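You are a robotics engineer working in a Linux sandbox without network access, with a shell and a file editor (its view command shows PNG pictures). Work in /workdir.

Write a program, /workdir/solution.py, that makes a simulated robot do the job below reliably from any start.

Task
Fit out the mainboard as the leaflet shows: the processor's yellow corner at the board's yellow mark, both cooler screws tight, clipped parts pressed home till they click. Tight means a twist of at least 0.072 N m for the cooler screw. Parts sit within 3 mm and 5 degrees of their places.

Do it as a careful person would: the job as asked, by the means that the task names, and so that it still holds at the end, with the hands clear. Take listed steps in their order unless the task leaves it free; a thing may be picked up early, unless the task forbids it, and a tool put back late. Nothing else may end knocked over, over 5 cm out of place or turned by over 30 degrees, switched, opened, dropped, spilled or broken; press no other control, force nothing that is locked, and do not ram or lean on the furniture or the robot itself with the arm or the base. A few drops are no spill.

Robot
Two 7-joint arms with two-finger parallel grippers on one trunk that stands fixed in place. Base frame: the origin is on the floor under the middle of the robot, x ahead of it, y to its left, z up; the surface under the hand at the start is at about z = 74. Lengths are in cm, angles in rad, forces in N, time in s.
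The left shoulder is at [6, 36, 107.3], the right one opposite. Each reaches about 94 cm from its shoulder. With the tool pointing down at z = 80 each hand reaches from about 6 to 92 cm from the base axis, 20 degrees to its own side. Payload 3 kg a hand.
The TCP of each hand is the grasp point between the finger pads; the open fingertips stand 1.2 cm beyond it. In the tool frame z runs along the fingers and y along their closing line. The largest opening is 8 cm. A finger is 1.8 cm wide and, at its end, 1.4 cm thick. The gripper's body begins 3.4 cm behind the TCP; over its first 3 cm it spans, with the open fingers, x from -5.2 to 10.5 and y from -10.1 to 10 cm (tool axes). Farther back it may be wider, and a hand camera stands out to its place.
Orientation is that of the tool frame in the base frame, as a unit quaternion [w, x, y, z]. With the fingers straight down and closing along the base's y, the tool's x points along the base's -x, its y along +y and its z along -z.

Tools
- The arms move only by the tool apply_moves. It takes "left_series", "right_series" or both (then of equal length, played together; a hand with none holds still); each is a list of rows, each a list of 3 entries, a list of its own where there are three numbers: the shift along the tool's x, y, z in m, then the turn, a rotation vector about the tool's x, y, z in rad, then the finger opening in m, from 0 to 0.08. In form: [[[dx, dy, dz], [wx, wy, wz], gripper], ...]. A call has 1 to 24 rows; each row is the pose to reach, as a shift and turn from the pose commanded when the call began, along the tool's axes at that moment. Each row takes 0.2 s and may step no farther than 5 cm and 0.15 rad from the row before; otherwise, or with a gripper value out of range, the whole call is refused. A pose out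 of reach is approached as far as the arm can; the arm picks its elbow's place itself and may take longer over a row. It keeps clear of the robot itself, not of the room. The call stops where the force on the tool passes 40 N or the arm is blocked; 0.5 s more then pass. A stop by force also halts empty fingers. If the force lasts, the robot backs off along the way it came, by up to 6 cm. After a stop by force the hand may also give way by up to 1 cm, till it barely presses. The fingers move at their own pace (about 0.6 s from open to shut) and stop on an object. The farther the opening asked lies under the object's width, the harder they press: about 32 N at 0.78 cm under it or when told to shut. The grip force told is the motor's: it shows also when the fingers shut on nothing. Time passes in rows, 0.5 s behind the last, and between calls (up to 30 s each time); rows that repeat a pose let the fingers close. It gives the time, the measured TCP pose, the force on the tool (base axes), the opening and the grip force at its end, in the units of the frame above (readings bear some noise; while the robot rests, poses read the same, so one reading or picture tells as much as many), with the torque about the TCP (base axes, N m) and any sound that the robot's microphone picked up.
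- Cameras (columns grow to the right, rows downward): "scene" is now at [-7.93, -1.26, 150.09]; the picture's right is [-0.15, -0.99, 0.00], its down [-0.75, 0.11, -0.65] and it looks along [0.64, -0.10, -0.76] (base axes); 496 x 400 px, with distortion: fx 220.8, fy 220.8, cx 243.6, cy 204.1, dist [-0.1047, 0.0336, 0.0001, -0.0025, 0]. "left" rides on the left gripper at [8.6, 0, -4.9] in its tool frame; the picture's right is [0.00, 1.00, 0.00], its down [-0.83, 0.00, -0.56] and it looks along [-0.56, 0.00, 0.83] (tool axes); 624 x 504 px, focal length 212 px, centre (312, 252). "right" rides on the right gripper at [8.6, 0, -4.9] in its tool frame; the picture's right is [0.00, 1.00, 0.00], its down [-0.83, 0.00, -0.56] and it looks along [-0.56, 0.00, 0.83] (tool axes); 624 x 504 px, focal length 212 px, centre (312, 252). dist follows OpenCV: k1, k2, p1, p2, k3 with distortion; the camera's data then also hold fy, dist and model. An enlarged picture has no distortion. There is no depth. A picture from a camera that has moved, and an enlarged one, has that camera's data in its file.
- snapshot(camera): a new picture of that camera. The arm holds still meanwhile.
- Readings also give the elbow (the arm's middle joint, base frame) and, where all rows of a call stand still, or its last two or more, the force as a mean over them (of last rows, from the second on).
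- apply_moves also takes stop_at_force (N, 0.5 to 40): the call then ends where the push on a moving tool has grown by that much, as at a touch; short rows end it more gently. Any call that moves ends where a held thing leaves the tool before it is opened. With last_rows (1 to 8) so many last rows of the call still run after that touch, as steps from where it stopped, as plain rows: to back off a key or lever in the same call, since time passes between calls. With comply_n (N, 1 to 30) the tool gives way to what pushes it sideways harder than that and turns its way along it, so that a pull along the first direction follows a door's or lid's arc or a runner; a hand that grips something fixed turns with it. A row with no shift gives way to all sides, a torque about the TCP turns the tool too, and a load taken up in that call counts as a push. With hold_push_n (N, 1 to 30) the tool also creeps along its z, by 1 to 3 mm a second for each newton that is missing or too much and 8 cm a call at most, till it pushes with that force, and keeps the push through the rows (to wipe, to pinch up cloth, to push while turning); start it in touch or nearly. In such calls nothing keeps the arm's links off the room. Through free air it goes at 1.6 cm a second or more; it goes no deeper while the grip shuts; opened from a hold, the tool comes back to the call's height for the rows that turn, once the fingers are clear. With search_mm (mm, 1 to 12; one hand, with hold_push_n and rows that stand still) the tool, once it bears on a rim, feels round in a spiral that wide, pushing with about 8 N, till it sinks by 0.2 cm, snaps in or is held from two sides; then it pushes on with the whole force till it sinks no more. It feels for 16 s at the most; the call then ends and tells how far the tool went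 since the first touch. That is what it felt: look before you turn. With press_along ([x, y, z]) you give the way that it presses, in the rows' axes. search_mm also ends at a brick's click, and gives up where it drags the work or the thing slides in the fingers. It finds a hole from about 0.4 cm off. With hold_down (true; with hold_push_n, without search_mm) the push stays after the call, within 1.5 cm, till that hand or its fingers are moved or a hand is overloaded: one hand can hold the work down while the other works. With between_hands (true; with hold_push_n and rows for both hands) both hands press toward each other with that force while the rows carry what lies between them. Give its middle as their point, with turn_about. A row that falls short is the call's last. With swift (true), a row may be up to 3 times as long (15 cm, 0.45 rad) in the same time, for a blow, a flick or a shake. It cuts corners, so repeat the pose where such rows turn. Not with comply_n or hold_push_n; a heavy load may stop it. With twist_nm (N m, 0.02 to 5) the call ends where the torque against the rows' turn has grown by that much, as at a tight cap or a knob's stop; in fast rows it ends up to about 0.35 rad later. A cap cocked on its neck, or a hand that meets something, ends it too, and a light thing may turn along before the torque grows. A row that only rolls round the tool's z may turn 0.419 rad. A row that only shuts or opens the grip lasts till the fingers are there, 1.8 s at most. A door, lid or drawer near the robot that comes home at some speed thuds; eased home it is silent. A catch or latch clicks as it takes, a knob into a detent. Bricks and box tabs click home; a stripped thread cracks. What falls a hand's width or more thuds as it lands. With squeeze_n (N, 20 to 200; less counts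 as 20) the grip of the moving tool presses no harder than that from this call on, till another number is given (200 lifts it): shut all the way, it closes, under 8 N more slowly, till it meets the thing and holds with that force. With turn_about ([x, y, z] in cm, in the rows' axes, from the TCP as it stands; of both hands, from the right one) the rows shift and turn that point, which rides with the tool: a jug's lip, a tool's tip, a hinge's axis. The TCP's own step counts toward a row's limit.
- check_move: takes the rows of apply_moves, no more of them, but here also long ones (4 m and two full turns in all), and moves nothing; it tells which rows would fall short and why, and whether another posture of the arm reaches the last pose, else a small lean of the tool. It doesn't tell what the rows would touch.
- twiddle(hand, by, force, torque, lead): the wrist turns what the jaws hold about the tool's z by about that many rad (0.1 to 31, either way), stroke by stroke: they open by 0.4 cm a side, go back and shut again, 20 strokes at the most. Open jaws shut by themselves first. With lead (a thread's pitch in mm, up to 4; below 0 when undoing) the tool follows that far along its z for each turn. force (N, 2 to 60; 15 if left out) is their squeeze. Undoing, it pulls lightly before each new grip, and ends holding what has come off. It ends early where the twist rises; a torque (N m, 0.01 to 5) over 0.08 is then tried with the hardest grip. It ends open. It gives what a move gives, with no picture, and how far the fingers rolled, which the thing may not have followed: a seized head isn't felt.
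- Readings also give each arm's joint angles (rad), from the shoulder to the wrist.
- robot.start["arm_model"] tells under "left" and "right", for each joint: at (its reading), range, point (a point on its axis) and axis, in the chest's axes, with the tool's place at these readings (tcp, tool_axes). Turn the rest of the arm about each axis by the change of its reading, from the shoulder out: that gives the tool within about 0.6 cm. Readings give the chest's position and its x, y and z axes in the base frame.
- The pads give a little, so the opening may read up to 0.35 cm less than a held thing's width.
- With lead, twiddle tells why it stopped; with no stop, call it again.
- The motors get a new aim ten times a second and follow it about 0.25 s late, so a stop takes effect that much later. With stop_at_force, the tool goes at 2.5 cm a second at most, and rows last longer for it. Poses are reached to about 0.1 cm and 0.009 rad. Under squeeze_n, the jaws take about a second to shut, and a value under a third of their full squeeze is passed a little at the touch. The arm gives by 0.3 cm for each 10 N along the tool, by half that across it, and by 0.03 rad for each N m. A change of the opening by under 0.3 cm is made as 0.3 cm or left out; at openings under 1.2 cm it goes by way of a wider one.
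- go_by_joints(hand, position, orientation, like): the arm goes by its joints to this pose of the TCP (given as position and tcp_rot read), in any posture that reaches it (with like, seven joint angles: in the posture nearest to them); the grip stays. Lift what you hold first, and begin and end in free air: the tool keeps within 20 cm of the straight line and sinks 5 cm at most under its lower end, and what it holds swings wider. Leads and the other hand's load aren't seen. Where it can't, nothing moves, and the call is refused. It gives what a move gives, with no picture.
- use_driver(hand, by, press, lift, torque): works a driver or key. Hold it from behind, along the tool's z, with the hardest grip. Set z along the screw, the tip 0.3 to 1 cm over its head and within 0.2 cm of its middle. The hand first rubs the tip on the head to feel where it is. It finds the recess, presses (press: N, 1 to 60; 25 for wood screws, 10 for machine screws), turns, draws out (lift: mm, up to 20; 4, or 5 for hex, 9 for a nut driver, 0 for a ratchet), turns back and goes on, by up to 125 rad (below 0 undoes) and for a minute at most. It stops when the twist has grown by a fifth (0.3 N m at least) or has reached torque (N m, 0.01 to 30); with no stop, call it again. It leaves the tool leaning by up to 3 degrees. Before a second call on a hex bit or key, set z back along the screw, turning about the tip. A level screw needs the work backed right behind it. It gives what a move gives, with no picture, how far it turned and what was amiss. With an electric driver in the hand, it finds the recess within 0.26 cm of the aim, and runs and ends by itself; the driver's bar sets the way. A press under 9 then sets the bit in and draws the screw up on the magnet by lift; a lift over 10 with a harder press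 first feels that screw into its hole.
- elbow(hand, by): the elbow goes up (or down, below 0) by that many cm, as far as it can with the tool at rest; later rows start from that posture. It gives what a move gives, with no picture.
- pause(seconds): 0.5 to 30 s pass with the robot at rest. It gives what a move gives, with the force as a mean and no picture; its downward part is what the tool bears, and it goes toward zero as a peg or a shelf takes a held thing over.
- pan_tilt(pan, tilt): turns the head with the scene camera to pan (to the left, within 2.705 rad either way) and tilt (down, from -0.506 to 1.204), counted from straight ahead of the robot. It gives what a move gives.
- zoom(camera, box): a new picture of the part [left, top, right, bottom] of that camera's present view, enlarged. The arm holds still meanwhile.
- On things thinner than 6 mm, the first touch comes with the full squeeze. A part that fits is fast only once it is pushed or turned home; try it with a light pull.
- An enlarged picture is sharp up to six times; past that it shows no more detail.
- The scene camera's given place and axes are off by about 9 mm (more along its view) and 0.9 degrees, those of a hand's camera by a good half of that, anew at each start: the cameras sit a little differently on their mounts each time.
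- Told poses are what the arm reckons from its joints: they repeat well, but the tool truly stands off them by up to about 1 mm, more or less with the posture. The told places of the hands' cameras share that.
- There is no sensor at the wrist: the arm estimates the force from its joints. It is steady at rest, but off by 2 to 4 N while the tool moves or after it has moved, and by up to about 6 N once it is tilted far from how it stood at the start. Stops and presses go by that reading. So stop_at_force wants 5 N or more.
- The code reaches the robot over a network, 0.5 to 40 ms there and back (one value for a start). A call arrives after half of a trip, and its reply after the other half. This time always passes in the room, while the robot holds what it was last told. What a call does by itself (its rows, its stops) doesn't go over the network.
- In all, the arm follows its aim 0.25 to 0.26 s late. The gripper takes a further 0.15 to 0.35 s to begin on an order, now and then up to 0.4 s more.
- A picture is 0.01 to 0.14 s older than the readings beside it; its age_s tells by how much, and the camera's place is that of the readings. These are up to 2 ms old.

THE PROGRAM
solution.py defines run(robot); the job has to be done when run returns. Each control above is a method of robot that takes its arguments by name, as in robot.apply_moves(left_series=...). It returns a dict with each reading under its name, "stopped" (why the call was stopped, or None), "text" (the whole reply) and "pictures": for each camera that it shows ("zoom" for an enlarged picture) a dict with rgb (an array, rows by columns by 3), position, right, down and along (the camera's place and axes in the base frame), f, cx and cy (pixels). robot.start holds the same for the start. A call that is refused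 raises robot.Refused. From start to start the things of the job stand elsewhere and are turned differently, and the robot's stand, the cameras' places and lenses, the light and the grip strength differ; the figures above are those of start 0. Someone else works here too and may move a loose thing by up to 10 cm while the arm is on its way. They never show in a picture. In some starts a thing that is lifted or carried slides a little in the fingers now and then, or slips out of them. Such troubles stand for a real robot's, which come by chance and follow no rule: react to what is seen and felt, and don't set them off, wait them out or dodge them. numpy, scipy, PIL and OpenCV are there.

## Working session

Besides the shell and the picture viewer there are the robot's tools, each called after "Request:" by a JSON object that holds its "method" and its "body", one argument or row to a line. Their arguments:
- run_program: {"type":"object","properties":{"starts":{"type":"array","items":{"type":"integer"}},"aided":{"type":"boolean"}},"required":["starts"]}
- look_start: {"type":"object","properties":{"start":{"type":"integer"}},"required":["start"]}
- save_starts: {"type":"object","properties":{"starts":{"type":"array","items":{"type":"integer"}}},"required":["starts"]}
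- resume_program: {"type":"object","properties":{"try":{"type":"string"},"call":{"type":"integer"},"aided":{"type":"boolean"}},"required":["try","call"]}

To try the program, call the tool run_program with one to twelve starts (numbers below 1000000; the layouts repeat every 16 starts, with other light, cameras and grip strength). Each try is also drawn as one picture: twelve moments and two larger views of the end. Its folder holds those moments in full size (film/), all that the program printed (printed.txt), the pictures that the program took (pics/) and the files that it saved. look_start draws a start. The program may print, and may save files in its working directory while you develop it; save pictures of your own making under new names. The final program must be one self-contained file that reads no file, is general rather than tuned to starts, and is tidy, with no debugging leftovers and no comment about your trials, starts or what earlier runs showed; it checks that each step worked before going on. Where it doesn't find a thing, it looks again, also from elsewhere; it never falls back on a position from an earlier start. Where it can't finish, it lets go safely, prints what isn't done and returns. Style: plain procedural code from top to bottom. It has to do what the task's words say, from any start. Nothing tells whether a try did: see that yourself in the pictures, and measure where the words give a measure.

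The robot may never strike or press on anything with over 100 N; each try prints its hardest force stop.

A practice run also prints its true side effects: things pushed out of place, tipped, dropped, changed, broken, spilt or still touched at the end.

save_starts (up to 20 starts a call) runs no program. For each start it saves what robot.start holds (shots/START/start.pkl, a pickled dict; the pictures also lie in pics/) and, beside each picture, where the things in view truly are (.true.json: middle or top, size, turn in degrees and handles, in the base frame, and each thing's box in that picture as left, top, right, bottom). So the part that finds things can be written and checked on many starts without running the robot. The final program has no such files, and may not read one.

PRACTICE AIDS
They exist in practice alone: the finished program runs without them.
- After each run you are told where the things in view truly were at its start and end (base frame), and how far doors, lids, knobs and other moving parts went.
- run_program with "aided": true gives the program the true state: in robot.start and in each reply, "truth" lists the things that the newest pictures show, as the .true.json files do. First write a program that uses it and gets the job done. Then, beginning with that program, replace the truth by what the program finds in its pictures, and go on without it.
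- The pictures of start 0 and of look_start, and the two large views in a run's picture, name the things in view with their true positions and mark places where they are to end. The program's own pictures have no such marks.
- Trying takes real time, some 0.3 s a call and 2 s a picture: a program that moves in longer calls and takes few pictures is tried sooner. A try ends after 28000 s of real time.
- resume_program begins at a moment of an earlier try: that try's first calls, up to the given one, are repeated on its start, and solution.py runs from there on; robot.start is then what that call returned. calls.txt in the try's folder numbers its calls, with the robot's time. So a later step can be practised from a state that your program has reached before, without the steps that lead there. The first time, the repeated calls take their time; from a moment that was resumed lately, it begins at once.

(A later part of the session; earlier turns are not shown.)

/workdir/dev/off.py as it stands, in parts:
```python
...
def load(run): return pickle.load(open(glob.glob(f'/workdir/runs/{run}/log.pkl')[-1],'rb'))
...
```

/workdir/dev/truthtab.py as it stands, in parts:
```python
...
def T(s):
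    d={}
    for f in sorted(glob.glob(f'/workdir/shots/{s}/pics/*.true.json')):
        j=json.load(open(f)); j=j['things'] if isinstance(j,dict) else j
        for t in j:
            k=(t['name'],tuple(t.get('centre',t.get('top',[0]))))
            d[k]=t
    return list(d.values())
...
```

```bash
cd /workdir && cat src/d_see.py src/e_look.py
```

```text
# ---------------------------------------------------------------- pictures

def as_view(hand, picture):
    """A picture with its camera's pose as told; the camera's z looks ahead."""
    told = shift(*picture["position"])
    axes = np.column_stack([picture["right"], picture["down"], picture["along"]])
    told[:3, :3] = Rotation.from_matrix(axes).as_matrix()
    return SimpleNamespace(hand=hand, told=told, tool=tool(hand), f=picture["f"], rgb=picture["rgb"],
                           centre=np.array([picture["cx"], picture["cy"]]), width=width(hand), maps=None)


def camera(view):
    return view.told @ S.mount[view.hand]


def pixels(view, local):
    """The pixels of points that are given in the camera's frame."""
    return view.centre + view.f * local[..., :2] / np.maximum(local[..., 2:], 0.5)


def project(view, points):
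    return pixels(view, apply(inverse(camera(view)), points))


def in_picture(view, spots, margin=0):
    return ((spots >= margin) & (spots < np.array(view.rgb.shape[1::-1]) - margin)).all(-1)


def on_level(view, spots, z):
    """Where the pixels' rays meet the height z."""
    eye = camera(view)
    rays = np.append((spots - view.centre) / view.f, np.ones(spots.shape[:-1] + (1,)), -1) @ eye[:3, :3].T
    return eye[:3, 3] + rays * ((z - eye[2, 3]) / np.minimum(rays[..., 2], -0.05))[..., None]


def sharpness(view, point):
    """Pixels to a cm at this point."""
    return view.f / max(apply(inverse(camera(view)), point)[2], 3)


def step_up(value, edge, softness):
    return np.clip((value - edge) / softness + 0.5, 0, 1)


def colour_maps(view):
    """A pyramid of maps: how much each pixel looks like each of the COLOURS, and its edge's direction."""
    if view.maps is None:
        image = cv2.GaussianBlur(view.rgb.astype(np.float32), (0, 0), 0.8) * S.balance[view.hand]
        red, green, blue = cv2.split(image)
        a, b, value = red - (green + blue) / 2, (green - blue) * 0.866, image.max(2)
        saturation, hue = np.hypot(a, b) / (value + 10), np.degrees(np.arctan2(b, a))
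        plain = 1 - step_up(saturation, 0.2, 0.12)
        value = value / np.percentile(value[plain >= np.percentile(plain, 70)], 65)
        across, down = cv2.Sobel(image, -1, 1, 0) / 8, cv2.Sobel(image, -1, 0, 1) / 8
        slope = np.sqrt((across ** 2 + down ** 2).mean(2)) + 1e-3
        weight = slope / (slope ** 2 + 9) / np.sqrt(slope ** 2 + 9)
        maps = [(1 - step_up(np.abs((hue - h + 180) % 360 - 180), 9 if abs(h) < 50 else 20, 8))
                * step_up(saturation, 0.22, 0.14) for h in HUES.values()]
        for name in ("orange", "gold"):
            maps[COLOURS.index(name)] *= step_up(saturation, 0.45, 0.15)
        for name in ("brown", "wood"):
            maps[COLOURS.index(name)] *= 1 - step_up(saturation, 0.55, 0.15)
        maps += [plain * (1 - step_up(value, 0.68, 0.3)), plain * step_up(value, 1.17, 0.25),
                 plain * step_up(value, 1.12, 0.25), 0.5 * plain,
                 plain * step_up(cv2.GaussianBlur(slope, (0, 0), 2), 2.5, 3),
                 weight * (across ** 2 - down ** 2).mean(2), weight * 2 * (across * down).mean(2)]
        view.maps, level = [], np.dstack(maps).astype(np.float32)
        for k in range(6):
            scaled = level.copy()
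            scaled[..., -2:] /= np.linalg.norm(level[..., -2:], axis=2, keepdims=True) + 0.7 / 1.6 ** k
            view.maps.append(scaled.astype(np.float16))
            level = cv2.pyrDown(level)
    return view.maps


def look_up(view, level, spots, channel):
    maps = colour_maps(view)[level]
    cells = (spots / 2 ** level + 0.5 * (level > 0)).astype(int)
    return maps[cells[..., 1].clip(0, maps.shape[0] - 1), cells[..., 0].clip(0, maps.shape[1] - 1), channel]


def likeness(name, views, poses, blur):
    """How well the thing's colours and edges agree with the pictures in each of the poses, from 0 to 2."""
    model = model_of(name)
    sums = np.zeros((len(poses), 4))
    for view in views:
        local = inverse(camera(view)) @ poses
        middles = local[:, :3, :3] @ model.middle + local[:, :3, 3]
        reach = model.radius * view.f / np.maximum(middles[:, 2:], 3)
        shown = in_picture(view, pixels(view, middles), -0.5 * reach) & (middles[:, 2] > 3)
        if not shown.any():
            continue
        level = int(np.clip(np.round(np.log2(blur * view.f / np.median(middles[shown, 2]))), 0, 5))
        sights = (np.einsum("ni,nij->nj", -middles, local[:, :3, :3]) @ SIGHTS.T).argmax(1)
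        for sight in np.unique(sights[shown]):
            these = np.flatnonzero(shown & (sights == sight))
            axes, origin = local[these, :3, :3].transpose(0, 2, 1), local[these, None, :3, 3]
            edges, faces = (points[:70 if len(poses) > 3000 else None] for points in model.sketch[sight])
            spots = pixels(view, model.face[faces] @ axes + origin)
            seen = in_picture(view, spots)
            sums[these, 0] += (look_up(view, level, spots, model.colour[faces]) * seen).sum(1) / max(len(faces), 1)
            sums[these, 1] += seen.sum(1) / max(len(faces), 1)
            points = model.edge[edges] @ axes + origin
            spots = pixels(view, points)
            u, v = np.moveaxis(pixels(view, points + 0.01 * model.tangent[edges] @ axes) - spots, -1, 0)
            seen = in_picture(view, spots)
            agree = (v * v - u * u) * look_up(view, level, spots, -2) - 2 * u * v * look_up(view, level, spots, -1)
            sums[these, 2] += (agree / (u * u + v * v + 1e-9) * seen).mean(1)
            sums[these, 3] += seen.mean(1)
    return sums[:, 0] / np.maximum(sums[:, 1], 0.8) + sums[:, 2] / np.maximum(sums[:, 3], 0.8)


LEVEL = np.array([1, 1, 0, 0, 0, 1])  # the freedom of a thing that rests on the table
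FREE = np.ones(6)


def jiggled(name, poses, count, blur, freedom, axes=np.eye(4)):
    """For each pose, itself and others near it, moved along and about the given axes."""
    model = model_of(name)
    steps = S.random.normal(size=(len(poses), count, 6)) * freedom * np.repeat([blur, 1.3 * blur / model.radius], 3)
    steps[:, 0] = 0
    turns = Rotation.from_rotvec(steps[..., 3:].reshape(-1, 3) @ axes[:3, :3].T).as_matrix()
    result = np.repeat(poses[:, None], count, 1)
    middles = result[..., :3, :3] @ model.middle + result[..., :3, 3] + steps[..., :3] @ axes[:3, :3].T
    result[..., :3, :3] = turns.reshape(len(poses), count, 3, 3) @ result[..., :3, :3]
    result[..., :3, 3] = middles - result[..., :3, :3] @ model.middle
    return result


def best_distinct(name, poses, scores, count, gap):
    """The indices of the best poses that differ from each other."""
    model = model_of(name)
    marks = (model.middle + np.diag(model.half)) @ poses[:, :3, :3].transpose(0, 2, 1) + poses[:, None, :3, 3]
    left, chosen = np.argsort(-scores)[:2000], []
    while len(left) and len(chosen) < count:
        chosen.append(left[0])
        left = left[np.linalg.norm(marks[left] - marks[left[0]], axis=2).max(1) > gap]
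    return chosen


def climb(name, views, poses, blurs, freedom=LEVEL, axes=np.eye(4), count=24):
    """Improves the best of the guessed poses at ever finer blur; gives poses and scores, best first."""
    scores = likeness(name, views, poses, blurs[0])
    for blur in blurs:
        poses = poses[best_distinct(name, poses, scores, count, 2.5 * blur)]
        for scale in (1, 0.7, 0.5, 0.35):
            near = jiggled(name, poses, 6 + 6 * int(np.count_nonzero(freedom)), blur * scale, freedom, axes)
            scores = likeness(name, views, near.reshape(-1, 4, 4), blur).reshape(near.shape[:2])
            poses, scores = near[np.arange(len(near)), scores.argmax(1)], scores.max(1)
        count = max(4, count // 2)
    order = best_distinct(name, poses, scores, count, 2.5 * blurs[-1])
    return poses[order], scores[order]


def guesses(name, views, postures, count, wanted):
    """Random poses that put a coloured point of the thing on a pixel of that colour.

    The postures are poses at the origin. wanted tells for points on the table whether to look there.
    """
    model = model_of(name)
    poses = []
    for colour in np.unique(model.colour):
        spots = []
        for view in views:
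            weights = colour_maps(view)[1][..., colour].astype(float)
            rows_, columns = np.nonzero(weights > 0.4)
            spots.append(np.column_stack([columns, rows_]) * 2.0 + 0.5)
        spots = [s[wanted(on_level(view, s, TABLE + 1))] for view, s in zip(views, spots)]
        share = count / len(np.unique(model.colour)) / max(1, sum(map(len, spots)))
        for view, found in zip(views, spots):
            number = int(share * len(found))
            if number:
                yaws = np.tile(np.eye(4), (number, 1, 1))
                yaws[:, :3, :3] = Rotation.from_euler("z", S.random.uniform(0, 2 * np.pi, (number, 1))).as_matrix()
                turned = yaws @ np.array(postures)[S.random.integers(len(postures), size=number)]
                points = S.random.choice(model.face[model.colour == colour], number)
                points = np.einsum("nij,nj->ni", turned[:, :3, :3], points) + turned[:, :3, 3]
                turned[:, :2, 3] += (on_level(view, S.random.choice(found, number), points[:, 2]) - points)[:, :2]
                poses.append(turned)
    return np.concatenate(poses) if poses else np.zeros((0, 4, 4))


def find_edges(image, spots, normals, reach):
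    """The offset of the nearest clear edge along each normal, in pixels, and its contrast."""
    offsets = np.arange(-reach - 1, reach + 1.01, 0.5)
    profile = 0
    for sideways in (-1.5, 0, 1.5):
        grid = (spots + sideways * normals[:, ::-1] * [1, -1])[:, None] + offsets[:, None] * normals[:, None] - 0.5
        profile = profile + cv2.remap(image, grid.astype(np.float32), None, cv2.INTER_LINEAR,
                                      borderMode=cv2.BORDER_REPLICATE) / 3
    slope = np.linalg.norm(profile[:, 2:] - profile[:, :-2], axis=-1)
    before, middle, after = slope[:, :-2], slope[:, 1:-1], slope[:, 2:]
    peaks = middle * (middle >= before) * (middle > after)
    best = np.arange(len(spots)), (np.sqrt(peaks) * np.exp(-1.4 * (offsets[2:-2] / reach) ** 2)).argmax(1)
    bend = np.minimum(before - 2 * middle + after, -1e-6)
    return offsets[2:-2][best[1]] + np.clip(0.25 * (before - after) / bend, -0.5, 0.5)[best], peaks[best]


def placed(boxes, pose):
    return pose @ boxes[0], boxes[1]


def joined(*groups):
    return np.concatenate([g[0] for g in groups]), np.concatenate([g[1] for g in groups])


def refine(name, views, pose, prior, spread, pivot, others=None, reach=0.15):
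    """Fits the thing's edges to the pictures. Gives the pose and the share of its edges that were found.

    The pose may leave the prior by about the spread, along and about the pivot's axes.
    """
    model = model_of(name)
    images = [cv2.GaussianBlur(view.rgb.astype(np.float32), (0, 0), 0.8) for view in views]
    seen = []
    for view in views:
        eye = camera(view)[:3, 3]
        chosen = np.flatnonzero(visible_edges(model, apply(inverse(pose), eye), model.cores))
        points = apply(pose, model.edge[chosen])
        clear = in_picture(view, project(view, points), 6) & (points[:, 2] > TABLE - 0.1)
        hiding = placed(hand_boxes(view.width)[:2], view.tool)
        seen.append(chosen[clear & ~covered(points, eye, joined(hiding, others) if others else hiding)])
    if sum(map(len, seen)) < 20:
        return pose, 0.0
    for stage in reach * np.array([1, 0.7, 0.5, 0.35, 0.25, 0.25]):
        slopes, misses, weights, limits = [], [], [], []
        for view, image, chosen in zip(views, images, seen):
            if len(chosen) == 0:
                continue
            points = apply(pose, model.edge[chosen])
            spots = project(view, points)
            along = unit(project(view, apply(pose, model.edge[chosen] + 0.01 * model.tangent[chosen])) - spots)
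            normals = along[:, ::-1] * [1, -1]
            scale = sharpness(view, points.mean(0))
            span = np.ceil(max(2.5, stage * scale) * 2) / 2
            offsets, contrast = find_edges(image, spots, normals, span)
            slope = np.column_stack([((project(view, points + 0.001 * axis) - spots) * normals).sum(1) * 1000
                                     for axis in pivot[:3, :3].T])
            slopes.append(np.hstack([slope, np.cross(apply(inverse(pivot), points), slope)]))
            misses.append(offsets)
            weights.append(np.minimum(contrast / 10, 1) * (contrast > 2.2))
            limits.append(np.tile([span / 4, max(1.2, 0.025 * scale)], (len(chosen), 1)))
        slopes, misses, weights, limits = map(np.concatenate, (slopes, misses, weights, limits))
        away = inverse(pivot) @ pose @ inverse(prior) @ pivot
        away = np.append(away[:3, 3], rotation_vector(away))
        firmness = np.diag(max(10, len(misses) / 25) / np.square(spread))
        step = np.zeros(6)
        for _ in range(8):
            weighted = slopes.T * weights / (1 + ((misses - slopes @ step) / limits[:, 0]) ** 2)
            step = np.linalg.solve(weighted @ slopes + firmness, weighted @ misses - firmness @ away)
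        pose = pivot @ nudge(step) @ inverse(pivot) @ pose
    return pose, float(np.mean((np.abs(misses - slopes @ step) < limits[:, 1]) & (weights > 0)))


# ---------------------------------------------------------------- the board's dots

def gold_dots(view, board):
    """The pixels of small yellow spots."""
    red, green, blue = cv2.split(view.rgb.astype(np.float32))
    yellow = (red + green) / 2 - blue
    size = max(0.058 * sharpness(view, on_level(view, np.array(view.rgb.shape[1::-1]) / 2, board[2, 3])), 0.9)
    peak = cv2.GaussianBlur(yellow, (0, 0), size) - cv2.GaussianBlur(yellow, (0, 0), 2.2 * size)
    v, u = np.nonzero((peak == cv2.dilate(peak, np.ones((int(2 * size) * 2 + 1,) * 2))) & (peak > 3))
    inner = in_picture(view, np.column_stack([u, v]), 3 * size + 2)
    u, v = u[inner], v[inner]
    du, dv = (peak[v, u + 1] - peak[v, u - 1]) / 2, (peak[v + 1, u] - peak[v - 1, u]) / 2
    uu, vv = peak[v, u + 1] + peak[v, u - 1] - 2 * peak[v, u], peak[v + 1, u] + peak[v - 1, u] - 2 * peak[v, u]
    uv = (peak[v + 1, u + 1] + peak[v - 1, u - 1] - peak[v + 1, u - 1] - peak[v - 1, u + 1]) / 4
    bend = uu * vv - uv * uv
    spots = np.column_stack([u - (vv * du - uv * dv) / (bend + 1e-9), v - (uu * dv - uv * du) / (bend + 1e-9)])
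    return spots[bend > 0.15 * (uu + vv) ** 2] + 0.5


def match_dots(view, board, doubt):
    """Pairs the picture's dots with the board's, if the board is within doubt cm of this pose.

    Gives the board's pose as this picture shows it, and the paired dots and pixels; or None.
    """
    spots = gold_dots(view, board)
    found = apply(inverse(board), on_level(view, spots, board[2, 3]))[:, :2]
    spots, found = (a[(np.abs(found) < 12 + doubt).all(1)] for a in (spots, found))
    if len(spots) < 7:
        return None
    best, middle, bins = 0, found.mean(0), np.arange(-doubt, doubt + 0.05, 0.05)
    for scale in 1 + 0.01 * np.arange(-int(3 * doubt), int(3 * doubt) + 1):
        for angle in 0.7 * np.arange(-int(3 * doubt), int(3 * doubt) + 1):
            moved = middle + scale * (found - middle) @ turn("z", angle)[:2, :2].T
            offsets = (DOTS[None, :, :2] - moved[:, None]).reshape(-1, 2)
            votes = np.histogram2d(*offsets[(np.abs(offsets) < doubt).all(1)].T, bins=[bins, bins])[0]
            votes = cv2.GaussianBlur(votes, (0, 0), 1.2, borderType=cv2.BORDER_CONSTANT)
            if votes.max() > best:
                best, aligned = votes.max(), moved + bins[list(np.unravel_index(votes.argmax(), votes.shape))] + 0.025
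    if not best:
        return None
    gaps, nearest = cKDTree(DOTS[:, :2]).query(aligned)
    paired, six = gaps < 0.15, np.zeros(6)
    pivot, scale = board @ shift(*middle), sharpness(view, apply(board, [*middle, 0]))
    spread = doubt * np.array([0.5, 0.5, 0.3, 0.006, 0.006, 0.02])

    def moved_board(six):
        return pivot @ nudge(six) @ inverse(pivot) @ board

    def misses(six):
        seen = project(view, apply(moved_board(six), DOTS[nearest[paired]]))
        return np.append((seen - spots[paired]) / (0.01 * scale), six / spread)

    for gate in (0.1, 0.06, 0.04):
        if paired.sum() < 7:
            return None
        six = least_squares(misses, six, loss="soft_l1", x_scale=spread).x
        gaps, nearest = cKDTree(project(view, apply(moved_board(six), DOTS))).query(spots)
        paired = gaps < gate * scale
    if paired.sum() < max(7, 0.25 * len(spots)):
        return None
    return moved_board(six), DOTS[nearest[paired]], spots[paired]


def calibrate(matches, board):
    """Finds how each camera sits on its hand from the dots in several views. Gives the board's pose."""
    spread = np.concatenate([[0.7] * 3, [0.015] * 3] * 2 + [[3, 3, 0.05, 0.0005, 0.0005, 0.2]]
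                            + [[0.04] * 3 + [0.001] * 3] * len(matches))

    def misses(unknown):
        sixes = unknown.reshape(-1, 6)
        result = [unknown / spread]
        for (view, dots, spots), slack in zip(matches, sixes[3:]):
            eye = view.told @ nudge(sixes[HANDS.index(view.hand)]) @ nudge(slack)
            result.append((pixels(view, apply(inverse(eye) @ board @ nudge(sixes[2]), dots)) - spots).ravel() / 0.4)
        return np.concatenate(result)

    sixes = least_squares(misses, 0 * spread, x_scale=spread).x.reshape(-1, 6)
    S.mount = {hand: nudge(six) for hand, six in zip(HANDS, sixes)}
    return board @ nudge(sixes[2])

# ---------------------------------------------------------------- looking

def lens(hand):
    """The camera's pose in the tool's frame."""
    return S.lens[hand] @ S.mount[hand]


def photograph(hand, target, half):
    """An enlarged picture that shows half cm all round the target."""
    plain = S.plain[hand]
    size = np.array(plain.rgb.shape[1::-1])
    local = apply(inverse(tool(hand) @ lens(hand)), target)
    span = size * np.clip(half * plain.f * np.linalg.norm(local) / max(local[2], 1) ** 2 / size[1], 1 / 14, 0.499)
    middle = np.clip(pixels(plain, local), span, size - span)
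    reply = call("zoom", camera=hand, box=np.round(np.append(middle - span, middle + span)).astype(int).tolist())
    return as_view(hand, reply["pictures"]["zoom"])


def view_pose(hand, target, distance, yaw, lean, ahead):
    """The tool's pose whose camera sees the target from this distance, ahead degrees off the tool's z."""
    rotation = turn("z", yaw) @ turn("y", -lean) @ DOWN
    eye = target - distance * apply(rotation @ turn("y", -ahead), [0, 0, 1])
    return shift(*(eye - apply(rotation, lens(hand)[:3, 3]))) @ rotation


def go_and_look(hand, target, distance, half, around=0, lean=0):
    """Looks at the target from a place that is in reach, turned by about around degrees from the usual one."""
    options = [(abs(more) / 40 + abs(leaning - lean) / 20 + abs(ahead - 18) / 18 + 4 * (farther - 1),
                view_pose(hand, target, distance * farther, outward(hand, target) + around + more, leaning, ahead))
               for more in (0, -25, 25, -50, 50, -80, 80) for leaning in {lean, 0, 15, 30}
               for ahead in (4, 18, 32) for farther in (1, 1.3, 1.7)]
    poses = np.array([pose for _, pose in sorted(options, key=lambda option: option[0])])
    angles, room = postures(hand, poses)
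    fine = (room > 0.15) & (gaps(poses, carried(hand), obstacles()) > 2) & (arm_gaps(hand, angles) > 1)
    for pose in poses[fine][:4]:
        try:
            travel(hand, pose)
            return photograph(hand, target, half)
        except Trouble:
            continue
    raise Trouble(f"the {hand} camera cannot be brought near")


def start_up(robot):
    S.robot, S.reading, S.models, S.things = robot, robot.start, {}, {}
    S.random = np.random.default_rng(0)
    S.arms, S.chest = robot.start["arm_model"], shift(*robot.start["chest position"])
    S.chest[:3, :3] = np.transpose(robot.start["chest axes"])
    S.opening, S.held = dict.fromkeys(HANDS, 8.0), dict.fromkeys(HANDS)
    S.mount = {hand: np.eye(4) for hand in HANDS}
    S.balance = {hand: np.ones(3, np.float32) for hand in HANDS}
    S.plain = {hand: as_view(hand, robot.start["pictures"][hand]) for hand in HANDS}
    S.lens = {hand: inverse(view.tool) @ view.told for hand, view in S.plain.items()}
```

```bash
cd /workdir && cat dev/build.py dev/hooks.py dev/off.py dev/t1.py dev/t3.py dev/e3.py dev/e2.py dev/sv.py dev/truthtab.py; ls runs; ls runs/012_start5 runs/010_start112
```

```text
import sys,glob
def source():
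    s=''.join(open(f).read() for f in sorted(glob.glob('/workdir/src/*.py')))
    return s.replace('@DOTS@',open('/workdir/dev/dots.txt').read())
if __name__=='__main__':
    s=source()
    for a in sys.argv[1:]: s+=open(f'/workdir/dev/{a}.py').read()
    open('/workdir/solution.py','w').write(s)
    compile(s,'solution.py','exec')

# ---- dev hooks
import pickle as _pk, time as _tm
np.set_printoptions(precision=3, suppress=True, linewidth=170)
LOG = []
def dump(name='log.pkl'): _pk.dump(LOG, open(name, 'wb'))
def truth(name, r=None):
    T = (r or S.robot.start)['truth']; T = T['things'] if isinstance(T, dict) else T
    return [t for t in T if t['name'].startswith(name)]
def show(p): return '(%.2f %.2f %.2f y%.1f t%.1f)'%(*p[:3,3],heading(p),np.degrees(np.arccos(min(1,p[2,2]))))
def keep(tag,v,**kw):
    d=dict(vars(v));d['maps']=None;LOG.append(dict(tag=tag,view=d,mount=dict(S.mount),balance=dict(S.balance),things=dict(S.things),held=dict(S.held),**kw));return v
def brief(r):
    return '|'.join(l for l in r['text'].split('\n') if not any(k in l for k in ('_tcp_rot','joint angles','elbow:','chest','head pan')) and not l.startswith(getattr(S,'skip','zzz')))
import sys,pickle,glob,time
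sys.path.insert(0,'/workdir/dev')
from build import source
exec(compile(source(),'SRC','exec'))
np.set_printoptions(precision=3,suppress=True,linewidth=170)
def load(run): return pickle.load(open(glob.glob(f'/workdir/runs/{run}/log.pkl')[-1],'rb'))
def mont(ims,cols,out='/tmp/a.png',sc=1,gam=0.75,labels=None):
    h=max(i.shape[0] for i in ims);w=max(i.shape[1] for i in ims)
    rows=(len(ims)+cols-1)//cols
    M=np.zeros((rows*h,cols*w,3),np.uint8)
    for i,im in enumerate(ims):
        im=(255*(np.clip(im,0,255)/255.)**gam).astype(np.uint8).copy()
        if im.ndim==2: im=np.dstack([im]*3)
        if labels: cv2.putText(im,str(labels[i]),(4,24),0,0.55/sc,(255,255,0),2)
        M[(i//cols)*h:(i//cols)*h+im.shape[0],(i%cols)*w:(i%cols)*w+im.shape[1]]=im
    if sc!=1: M=cv2.resize(M,None,fx=sc,fy=sc,interpolation=cv2.INTER_AREA)
    cv2.imwrite(out,M[...,::-1])
def oldview(l):
    T=l.get('tool')
    if T is None: T=shift(*l['pose'][0]);T[:3,:3]=l['pose'][1]
    q=Rotation.from_matrix(T[:3,:3]).as_quat();h=l['hand']
    S.reading={h+'_tcp_rot':[q[3],*q[:3]],h+'_position':T[:3,3],h+'_grip_width':l.get('g',8)}
    v=as_view(h,l['cam']);v.tag=l['tag'];v.truth=l.get('truth');return v
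def fresh():
    S.mount={h:np.eye(4) for h in HANDS};S.balance={h:np.ones(3,np.float32) for h in HANDS};S.random=np.random.default_rng(0)
S.models={};fresh()
def draw(v,items,im=None,col=(255,0,255),r=1):
    im=v.rgb.copy() if im is None else im
    for n,p in items:
        m=model_of(n);e=visible_edges(m,apply(inverse(p),camera(v)[:3,3]),m.cores)
        for u in project(v,apply(p,m.edge[e])):
            if abs(u).max()<2000: cv2.circle(im,(int(u[0]*4-2),int(u[1]*4-2)),int(r*3),col,-1,shift=2)
    return im
def show(p): return '(%.2f %.2f %.2f y%.1f t%.1f)'%(*p[:3,3],heading(p),np.degrees(np.arccos(min(1,p[2,2]))))
exec(open('/workdir/dev/off.py').read())
V=[oldview(l) for l in load('012_start5')]
b=flat(55.7,-10.1,75.6,4);M=[]
for v in V:
    if v.tag=='board':
        t=time.time();m=match_dots(v,b,1.5);print(v.hand,m and (show(m[0]),len(m[1])),time.time()-t)
        if m: M.append((v,*m[1:]))
t=time.time();b=calibrate(M,b);print(show(b),time.time()-t,[np.r_[m[:3,3],rotation_vector(m)] for m in S.mount.values()])
for v,_,_ in M:
    m=match_dots(v,b,.3);print(show(m[0]),len(m[1]),np.median(np.linalg.norm(project(v,apply(m[0],m[1]))-m[2],axis=1)))
pickle.dump(S.mount,open('/workdir/dev/m12.pkl','wb'))
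for n in SHAPES:
    t=time.time();m=model_of(n);print(n,len(m.edge),len(m.face),'%.1fs'%(time.time()-t),end='; ')
D=[v for v in V if v.tag in('driver','leaf')]
items=[('driver',flat(81.1,-51,74.6,-85)),('stand',flat(80.75,-46.8,74,-85)),('leaflet',flat(83,-10.5,74.3,0)@turn('y',22))]
mont([draw(v,items) for v in D],3,sc=.9)
exec(open('/workdir/dev/off.py').read())
s=pickle.load(open(f'/workdir/shots/5/start.pkl','rb'));start_up(SimpleNamespace(start=s))
for h in HANDS:
    V=[l for l in load('012_start5') if l['hand']==h]
    t=time.time();a,room=postures(h,[l['tool'] for l in V]);print(time.time()-t)
    for l,q,r in list(zip(V,a,room))[::2]: print(q.round(2),l['q'].round(2),r.round(2))
    for z in (75,85,97,105):
        P=[shift(6+r,36*side_of(h),z)@DOWN for r in np.arange(15,90,.5)];a,room=postures(h,P);print(z,np.arange(15,90,.5)[room>0][[0,-1]],np.arange(15,90,.5)[room>0.15][[0,-1]])
S.things=dict(board=flat(55.7,-10.1,75.6,4),leaflet=flat(83,-10.5,74.4,0)@turn('y',30))
t=time.time();w=route('left',tool('left'),flat(55,-10,80,170)@DOWN,obstacles());print(len(w),time.time()-t,[round(float(yaw_of(p))) for p in w[::3]])
CAM=np.eye(4);CAM[:3,:3]=np.array([[0,1,0],[-0.8264,0,-0.563],[-0.563,0,0.8264]]).T;CAM[:3,3]=8.6,0,-4.9
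def run(robot):
    S.robot=robot;S.reading=robot.start;S.opening=dict(left=8,right=8)
    def look(tag,h,T,yaw,back,up,half,tilt=0):
        R=turn('z',yaw)@turn('y',-tilt)@DOWN
        eye=np.array(T)+apply(turn('z',yaw),[-back,0,up])
        g=shift(*(eye-apply(R,CAM[:3,3])))@R
        r=move(h,g);print(tag,apart(tool(h),g),r['stopped'])
        d=apply(inverse(tool(h)@CAM),T);u,v=312+212.2*d[:2]/d[2];s=min(250,half*212/d[2]);sx=s*624/504
        u=np.clip(u,sx,624-sx);v=np.clip(v,s,504-s)
        r=call('zoom',camera=h,box=[int(a) for a in (u-sx,v-s,u+sx,v+s)])
        LOG.append(dict(tag=tag,hand=h,cam=r['pictures']['zoom'],tool=tool(h),q=joints(h),truth=r.get('truth')))
    move('left',shift(40,40,108)@DOWN)
    B=[55.7,-10.1,75.6]
    for yaw,tilt in ((0,0),(60,20),(120,0),(30,-25)): look('board','right',B,yaw,4,20,8,tilt)
    D=np.array([81.1,-51,88])
    move('right',shift(50,-45,105)@DOWN)
    look('driver','right',D,0,26,8,14,35)
    look('driver','right',D+[0,0,-4],0,22,2,6,40)
    move('right',shift(60,-45,112)@DOWN)
    look('driver','right',D,-50,22,22,14,10)
    look('driver','right',D,0,12,27,12,0)
    look('driver','right',D,45,18,26,14,10)
    look('driver','right',D,80,20,24,14,10)
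    move('right',shift(60,-45,112)@DOWN)
    look('leaf','right',[88,-14,87],30,32,20,26,15)
    look('leaf','right',[88,-14,87],70,36,20,26,15)
    move('right',shift(40,-40,108)@DOWN)
    for yaw,tilt in ((0,0),(-60,20),(-120,0),(-30,-25)): look('board','left',B,yaw,4,20,8,tilt)
    for yaw in (0,-60,-120,60):
        look('block','left',[55,7,75.4],yaw,6,11,3.5)
        look('screw','left',[56.3,16.2,74.4],yaw,6,11.5,1.5)
    dump()
def run(robot):
    S.robot=robot;S.reading=robot.start;S.opening=dict(left=8,right=8)
    def look(h,x,y):
        move(h,shift(x+8.6,y,108)@DOWN)
        r=call('zoom',camera=h,box=[156,30,468,282])
        LOG.append(dict(tag='survey',hand=h,cam=r['pictures']['zoom'],tool=tool(h),q=joints(h),truth=r.get('truth')))
    for x in (32,50,66): look('right',x,-38)
    for x in (32,50,66): look('left',x,36)
    for x in (66,50,32): look('left',x,2)
    print(S.reading['left_tcp_rot'],LOG[-1]['cam']['along'],LOG[-1]['cam']['position'])
    dump()
exec(open('/workdir/dev/ana.py').read())
import glob,sys
def mosaic(L,ppc=6,z=74.5):
    xs=np.arange(112,20,-1/ppc);ys=np.arange(68,-68,-1/ppc)
    Y,X=np.meshgrid(ys,xs);P=np.dstack([X,Y,np.full(X.shape,z)])
    out=np.zeros(X.shape+(3,),np.uint8);best=np.full(X.shape,1e9)
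    for l in L:
        if l['tag']!='survey': continue
        c=l['cam'];uv=proj(c,P).astype(np.float32)-.5
        ok=(uv[...,0]>0)&(uv[...,0]<623)&(uv[...,1]>0)&(uv[...,1]<503)&((P-c['position'])@c['along']>1)
        d=np.hypot(X-c['position'][0]-3,Y-c['position'][1]);m=ok&(d<best)
        im=cv2.remap(c['rgb'],uv[...,0],uv[...,1],cv2.INTER_LINEAR);out[m]=im[m];best[m]=d[m]
    for x in range(30,111,10):
        cv2.putText(out,str(x),(0,int((112-x)*ppc)+4),0,.4,(0,255,255))
        for y in range(-60,61,10): cv2.circle(out,(int((68-y)*ppc),int((112-x)*ppc)),1,(0,255,255),-1)
    for y in range(-60,61,10): cv2.putText(out,str(y),(int((68-y)*ppc)-8,out.shape[0]-3),0,.4,(0,255,255))
    return out
if __name__=='__main__':
    ss=[int(a) for a in sys.argv[1:]]
    mont([mosaic(load(glob.glob(f'/workdir/runs/01[01]_start{112+s}')[0].split('/')[-1])) for s in ss],2,labels=ss)
import json,glob
def T(s):
    d={}
    for f in sorted(glob.glob(f'/workdir/shots/{s}/pics/*.true.json')):
        j=json.load(open(f)); j=j['things'] if isinstance(j,dict) else j
        for t in j:
            k=(t['name'],tuple(t.get('centre',t.get('top',[0]))))
            d[k]=t
    return list(d.values())
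if __name__=='__main__':
  for s in range(16):
    print(s,'; '.join('%s %s y%.0f%s'%(t['name'].replace('regulator heat sink','').replace('heat sink','').replace('processor','p')[:10],','.join('%.0f'%v for v in t['centre'][:2]),t.get('yaw',0),(' t%.0f'%t['tilt'] if t.get('tilt',0)>3 else '')) for t in sorted(T(s),key=lambda t:t['name']) if 'centre' in t))
002_start1
003_start0
004_start0
005_start0
007_start0
008_start0
008_start1
009_start10
009_start5
010_start112
010_start113
010_start114
010_start115
010_start116
010_start117
010_start118
010_start119
011_start120
011_start121
011_start122
011_start123
011_start124
011_start125
011_start126
011_start127
012_start5
runs/010_start112:
calls.txt
film
film.png
log.pkl
pics
printed.txt
solution.py

runs/012_start5:
calls.txt
film
film.png
log.pkl
pics
printed.txt
solution.py
```

View /workdir/start0/pics/000_scene.png

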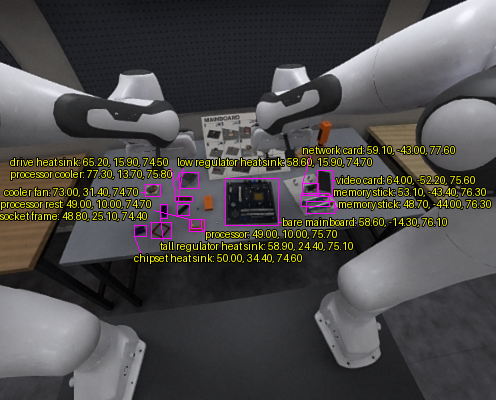

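```bash
cd /workdir && python3 -c "
import sys;sys.path.insert(0,'dev')
from truthtab import T
for t in T(5): print(t)
"; python3 dev/sv.py 0 5 10 14
```

```text
{'name': 'bare mainboard', 'centre': [55.7, -10.1, 76.1], 'size': [25.2, 22.2, 4.2], 'yaw': 4.0, 'tilt': 0, 'foot_top_z': [74.0, 78.2], 'box': [233, 188, 289, 233]}
{'name': 'processor', 'centre': [44.9, 7.0, 75.7], 'size': [3.8, 3.8, 0.5], 'yaw': -81.0, 'tilt': 0, 'foot_top_z': [75.5, 75.9], 'box': [216, 223, 226, 231]}
{'name': 'socket frame', 'centre': [45.0, 21.2, 74.4], 'size': [5.8, 5.8, 0.7], 'yaw': -138.0, 'tilt': 0, 'foot_top_z': [74.0, 74.7], 'box': [177, 221, 197, 238]}
{'name': 'processor cooler', 'centre': [73.7, 11.1, 75.8], 'size': [10.8, 5.8, 3.6], 'yaw': -107.0, 'tilt': 0, 'foot_top_z': [74.0, 77.6], 'box': [204, 174, 226, 187]}
{'name': 'tall regulator heat sink', 'centre': [54.3, 20.3, 75.1], 'size': [2.2, 6.4, 2.2], 'yaw': -86.0, 'tilt': 0, 'foot_top_z': [74.0, 76.2], 'box': [189, 206, 195, 219]}
{'name': 'low regulator heat sink', 'centre': [76.9, -4.8, 74.7], 'size': [6.6, 1.6, 1.5], 'yaw': 18.0, 'tilt': 0, 'foot_top_z': [74.0, 75.5], 'box': [242, 173, 249, 182]}
{'name': 'chipset heat sink', 'centre': [56.4, 39.6, 74.6], 'size': [4.4, 3.6, 1.2], 'yaw': -96.0, 'tilt': 0, 'foot_top_z': [74.0, 75.2], 'box': [146, 206, 157, 213]}
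{'name': 'drive heat sink', 'centre': [72.6, 33.7, 74.5], 'size': [7.8, 2.2, 1.0], 'yaw': 76.0, 'tilt': 0, 'foot_top_z': [74.0, 75.0], 'box': [163, 182, 178, 188]}
{'name': 'cooler screw', 'centre': [53.9, 6.5, 75.5], 'size': [0.9, 0.9, 1.4], 'yaw': -71.0, 'tilt': 0, 'foot_top_z': [74.8, 76.2]}
{'name': 'cooler screw', 'centre': [56.3, 16.2, 74.4], 'size': [0.9, 0.9, 1.4], 'yaw': 82.0, 'tilt': 75, 'foot_top_z': [73.7, 75.0]}
{'name': 'cooler fan', 'centre': [56.7, 30.2, 74.7], 'size': [6.0, 6.0, 1.5], 'yaw': -37.0, 'tilt': 0, 'foot_top_z': [74.0, 75.5], 'box': [161, 201, 181, 216]}
{'name': 'memory stick', 'centre': [47.8, -34.6, 76.3], 'size': [0.7, 13.3, 3.5], 'yaw': 165.0, 'tilt': 0, 'foot_top_z': [74.6, 78.1], 'box': [301, 213, 333, 223]}
{'name': 'memory stick', 'centre': [52.1, -35.7, 76.3], 'size': [0.7, 13.3, 3.5], 'yaw': 165.0, 'tilt': 0, 'foot_top_z': [74.6, 78.1], 'box': [301, 205, 332, 216]}
{'name': 'video card', 'centre': [61.1, -42.9, 77.0], 'size': [15.2, 2.1, 6.8], 'yaw': 76.0, 'tilt': 53, 'foot_top_z': [74.1, 79.9], 'box': [310, 185, 344, 203]}
{'name': 'network card', 'centre': [57.7, -37.7, 77.6], 'size': [7.2, 1.4, 6.0], 'yaw': -105.0, 'tilt': 1, 'foot_top_z': [74.6, 80.6], 'box': [309, 193, 327, 203]}
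{'name': 'cross screwdriver', 'centre': [80.4, -42.6, 84.1], 'size': [3.2, 2.8, 19.0], 'yaw': -85.0, 'tilt': 1, 'foot_top_z': [74.6, 93.6], 'box': [316, 141, 327, 163]}
```

View /tmp/a.png

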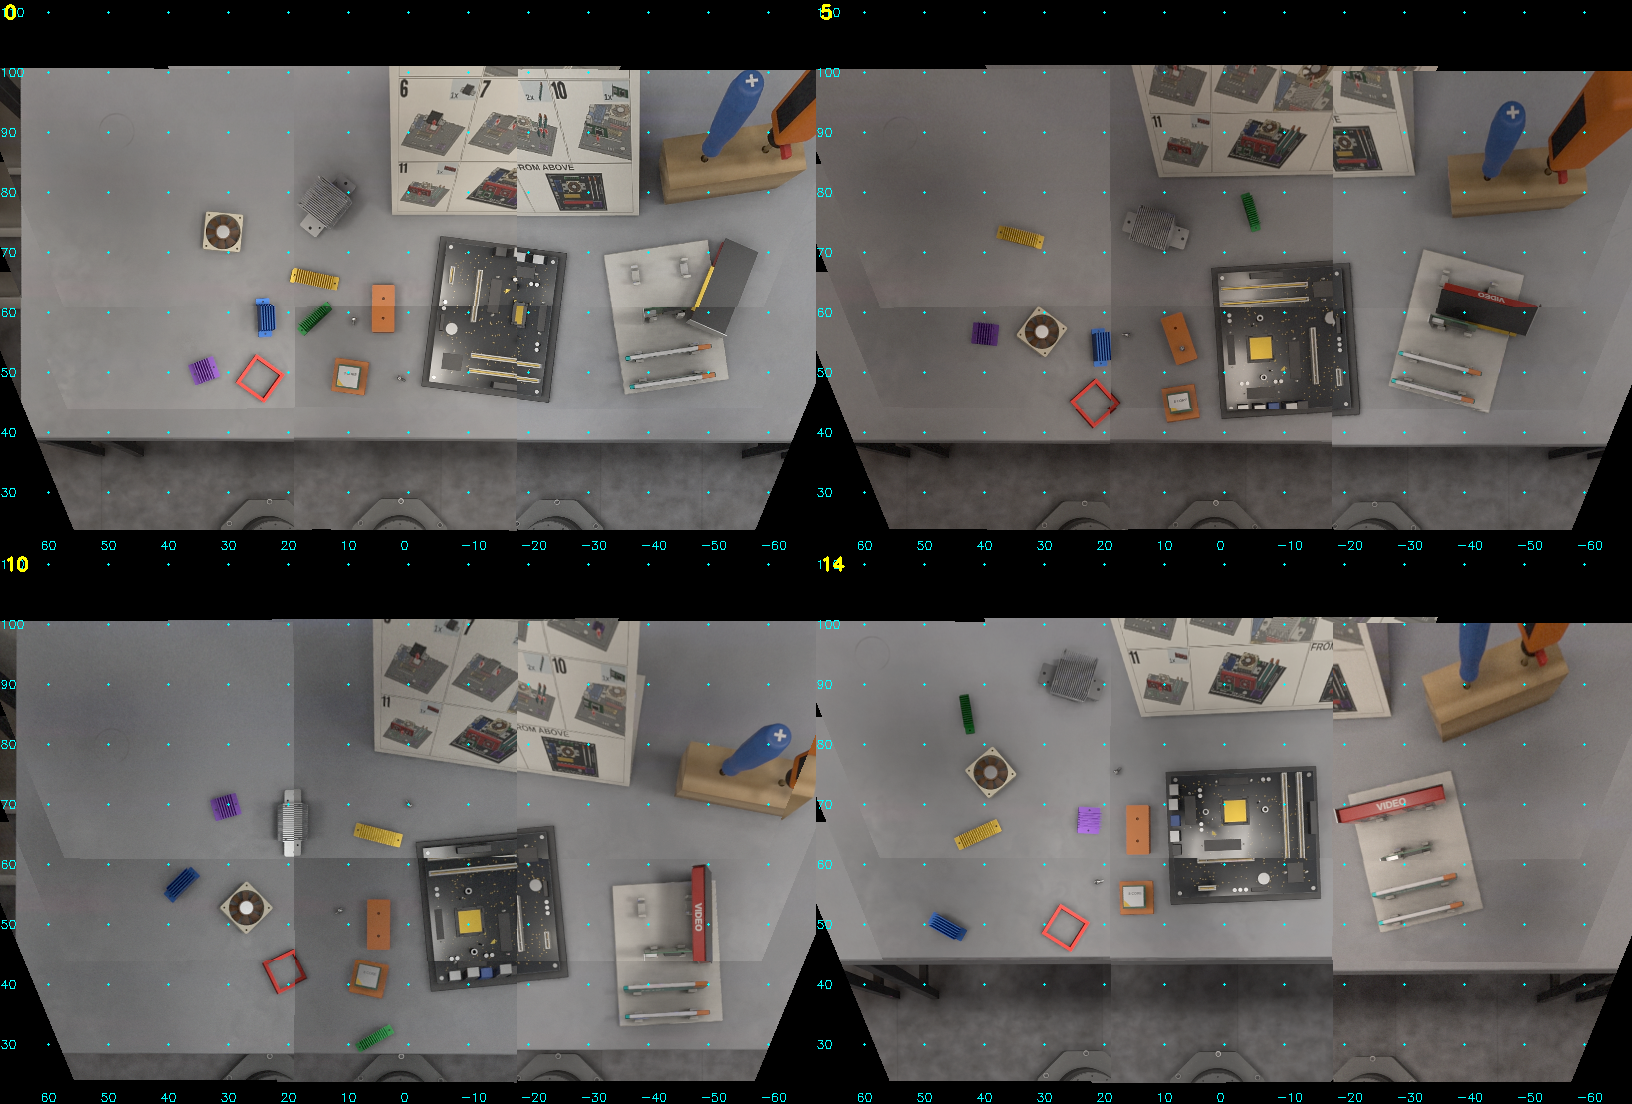

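```bash
cd /workdir && cat dev/col.py; python3 -c "
exec(open('/workdir/dev/off.py').read())
L=load('010_start112')
print(L[0].keys()); print([ (t['name'],t.get('centre')) for t in (L[1]['truth'])])
print({t['name'] for l in L for t in l['truth']})
"
```

```text
exec(open('/workdir/dev/ana.py').read())
import glob
np.set_printoptions(precision=2,suppress=True,linewidth=170)
st={}
for s in range(16):
    L=load(glob.glob(f'/workdir/runs/01[01]_start{112+s}')[0].split('/')[-1])
    wb=[]
    for l in L:
        c=l['cam'];im=cv2.GaussianBlur(c['rgb'].astype(np.float32),(0,0),.7)
        t=np.median(im[250:].reshape(-1,3),0) if c['position'][0]<40 else np.median(im[:250].reshape(-1,3),0);wb.append(t)
        T=l['truth'];T=T['things'] if isinstance(T,dict) else T
        for th in T:
            if 'size' not in th: continue
            if np.hypot(*(np.array(th['centre'][:2])-c['position'][:2]))>28: continue
            g=np.stack(np.meshgrid(np.linspace(-.3,.3,9),np.linspace(-.3,.3,9)),-1).reshape(-1,2)
            if 'frame' in th['name'] or 'rest' in th['name'] or 'holder' in th['name']: g=g/np.abs(g).max(1,keepdims=True).clip(1e-3)*.45
            P=np.c_[(g*th['size'][:2])@R2(th['yaw']).T+th['centre'][:2],np.full(len(g),th['centre'][2])]
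            if 'holder' in th['name']: P[:,2]=74.6
            uv=proj(c,P).astype(int)
            if (uv<0).any() or (uv>=[624,504]).any(): continue
            st.setdefault(th['name'],[]).append(im[uv[:,1],uv[:,0]]/t)
    print(s,' '.join('%d,%d,%d'%tuple(w) for w in wb))
for k,v in st.items():
    v=np.vstack(v);a=v[:,0]-(v[:,1]+v[:,2])/2;b=(v[:,1]-v[:,2])*.866;h=np.degrees(np.arctan2(b,a));sat=np.hypot(a,b)/(v.max(1)+.1);m=sat>.2
    print('%-26s'%k[:26],'sat',np.percentile(sat,[10,50,90]),'val',np.percentile(v.max(1),[10,50,90]),'hue',np.percentile(h[m],[5,25,50,75,95]).round() if m.sum()>20 else '')
dict_keys(['tag', 'hand', 'cam', 'tool', 'q', 'truth'])
[('bare mainboard', [58.6, -14.3, 76.1]), ('processor', [49.0, 10.0, 75.7]), ('socket frame', [48.8, 25.1, 74.4]), ('processor cooler', [77.3, 13.7, 75.8]), ('tall regulator heat sink', [58.9, 24.4, 75.1]), ('low regulator heat sink', [58.6, 15.9, 74.7]), ('chipset heat sink', [50.0, 34.4, 74.6]), ('drive heat sink', [65.2, 15.9, 74.5]), ('cooler screw', [58.1, 9.4, 74.4]), ('cooler screw', [48.7, 1.4, 74.4]), ('cooler fan', [73.0, 31.4, 74.7]), ('memory stick', [48.7, -44.0, 76.3]), ('memory stick', [53.1, -43.4, 76.3]), ('video card', [64.0, -52.2, 75.6]), ('network card', [59.1, -43.0, 77.6]), ('cross screwdriver', [82.3, -48.0, 84.1])]
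{'cooler fan', 'processor', 'video card', 'memory stick', 'cross screwdriver', 'processor cooler', 'socket frame', 'chipset heat sink', 'drive heat sink', 'cooler screw', 'processor rest', 'low regulator heat sink', 'tall regulator heat sink', 'bare mainboard', 'network card'}
```

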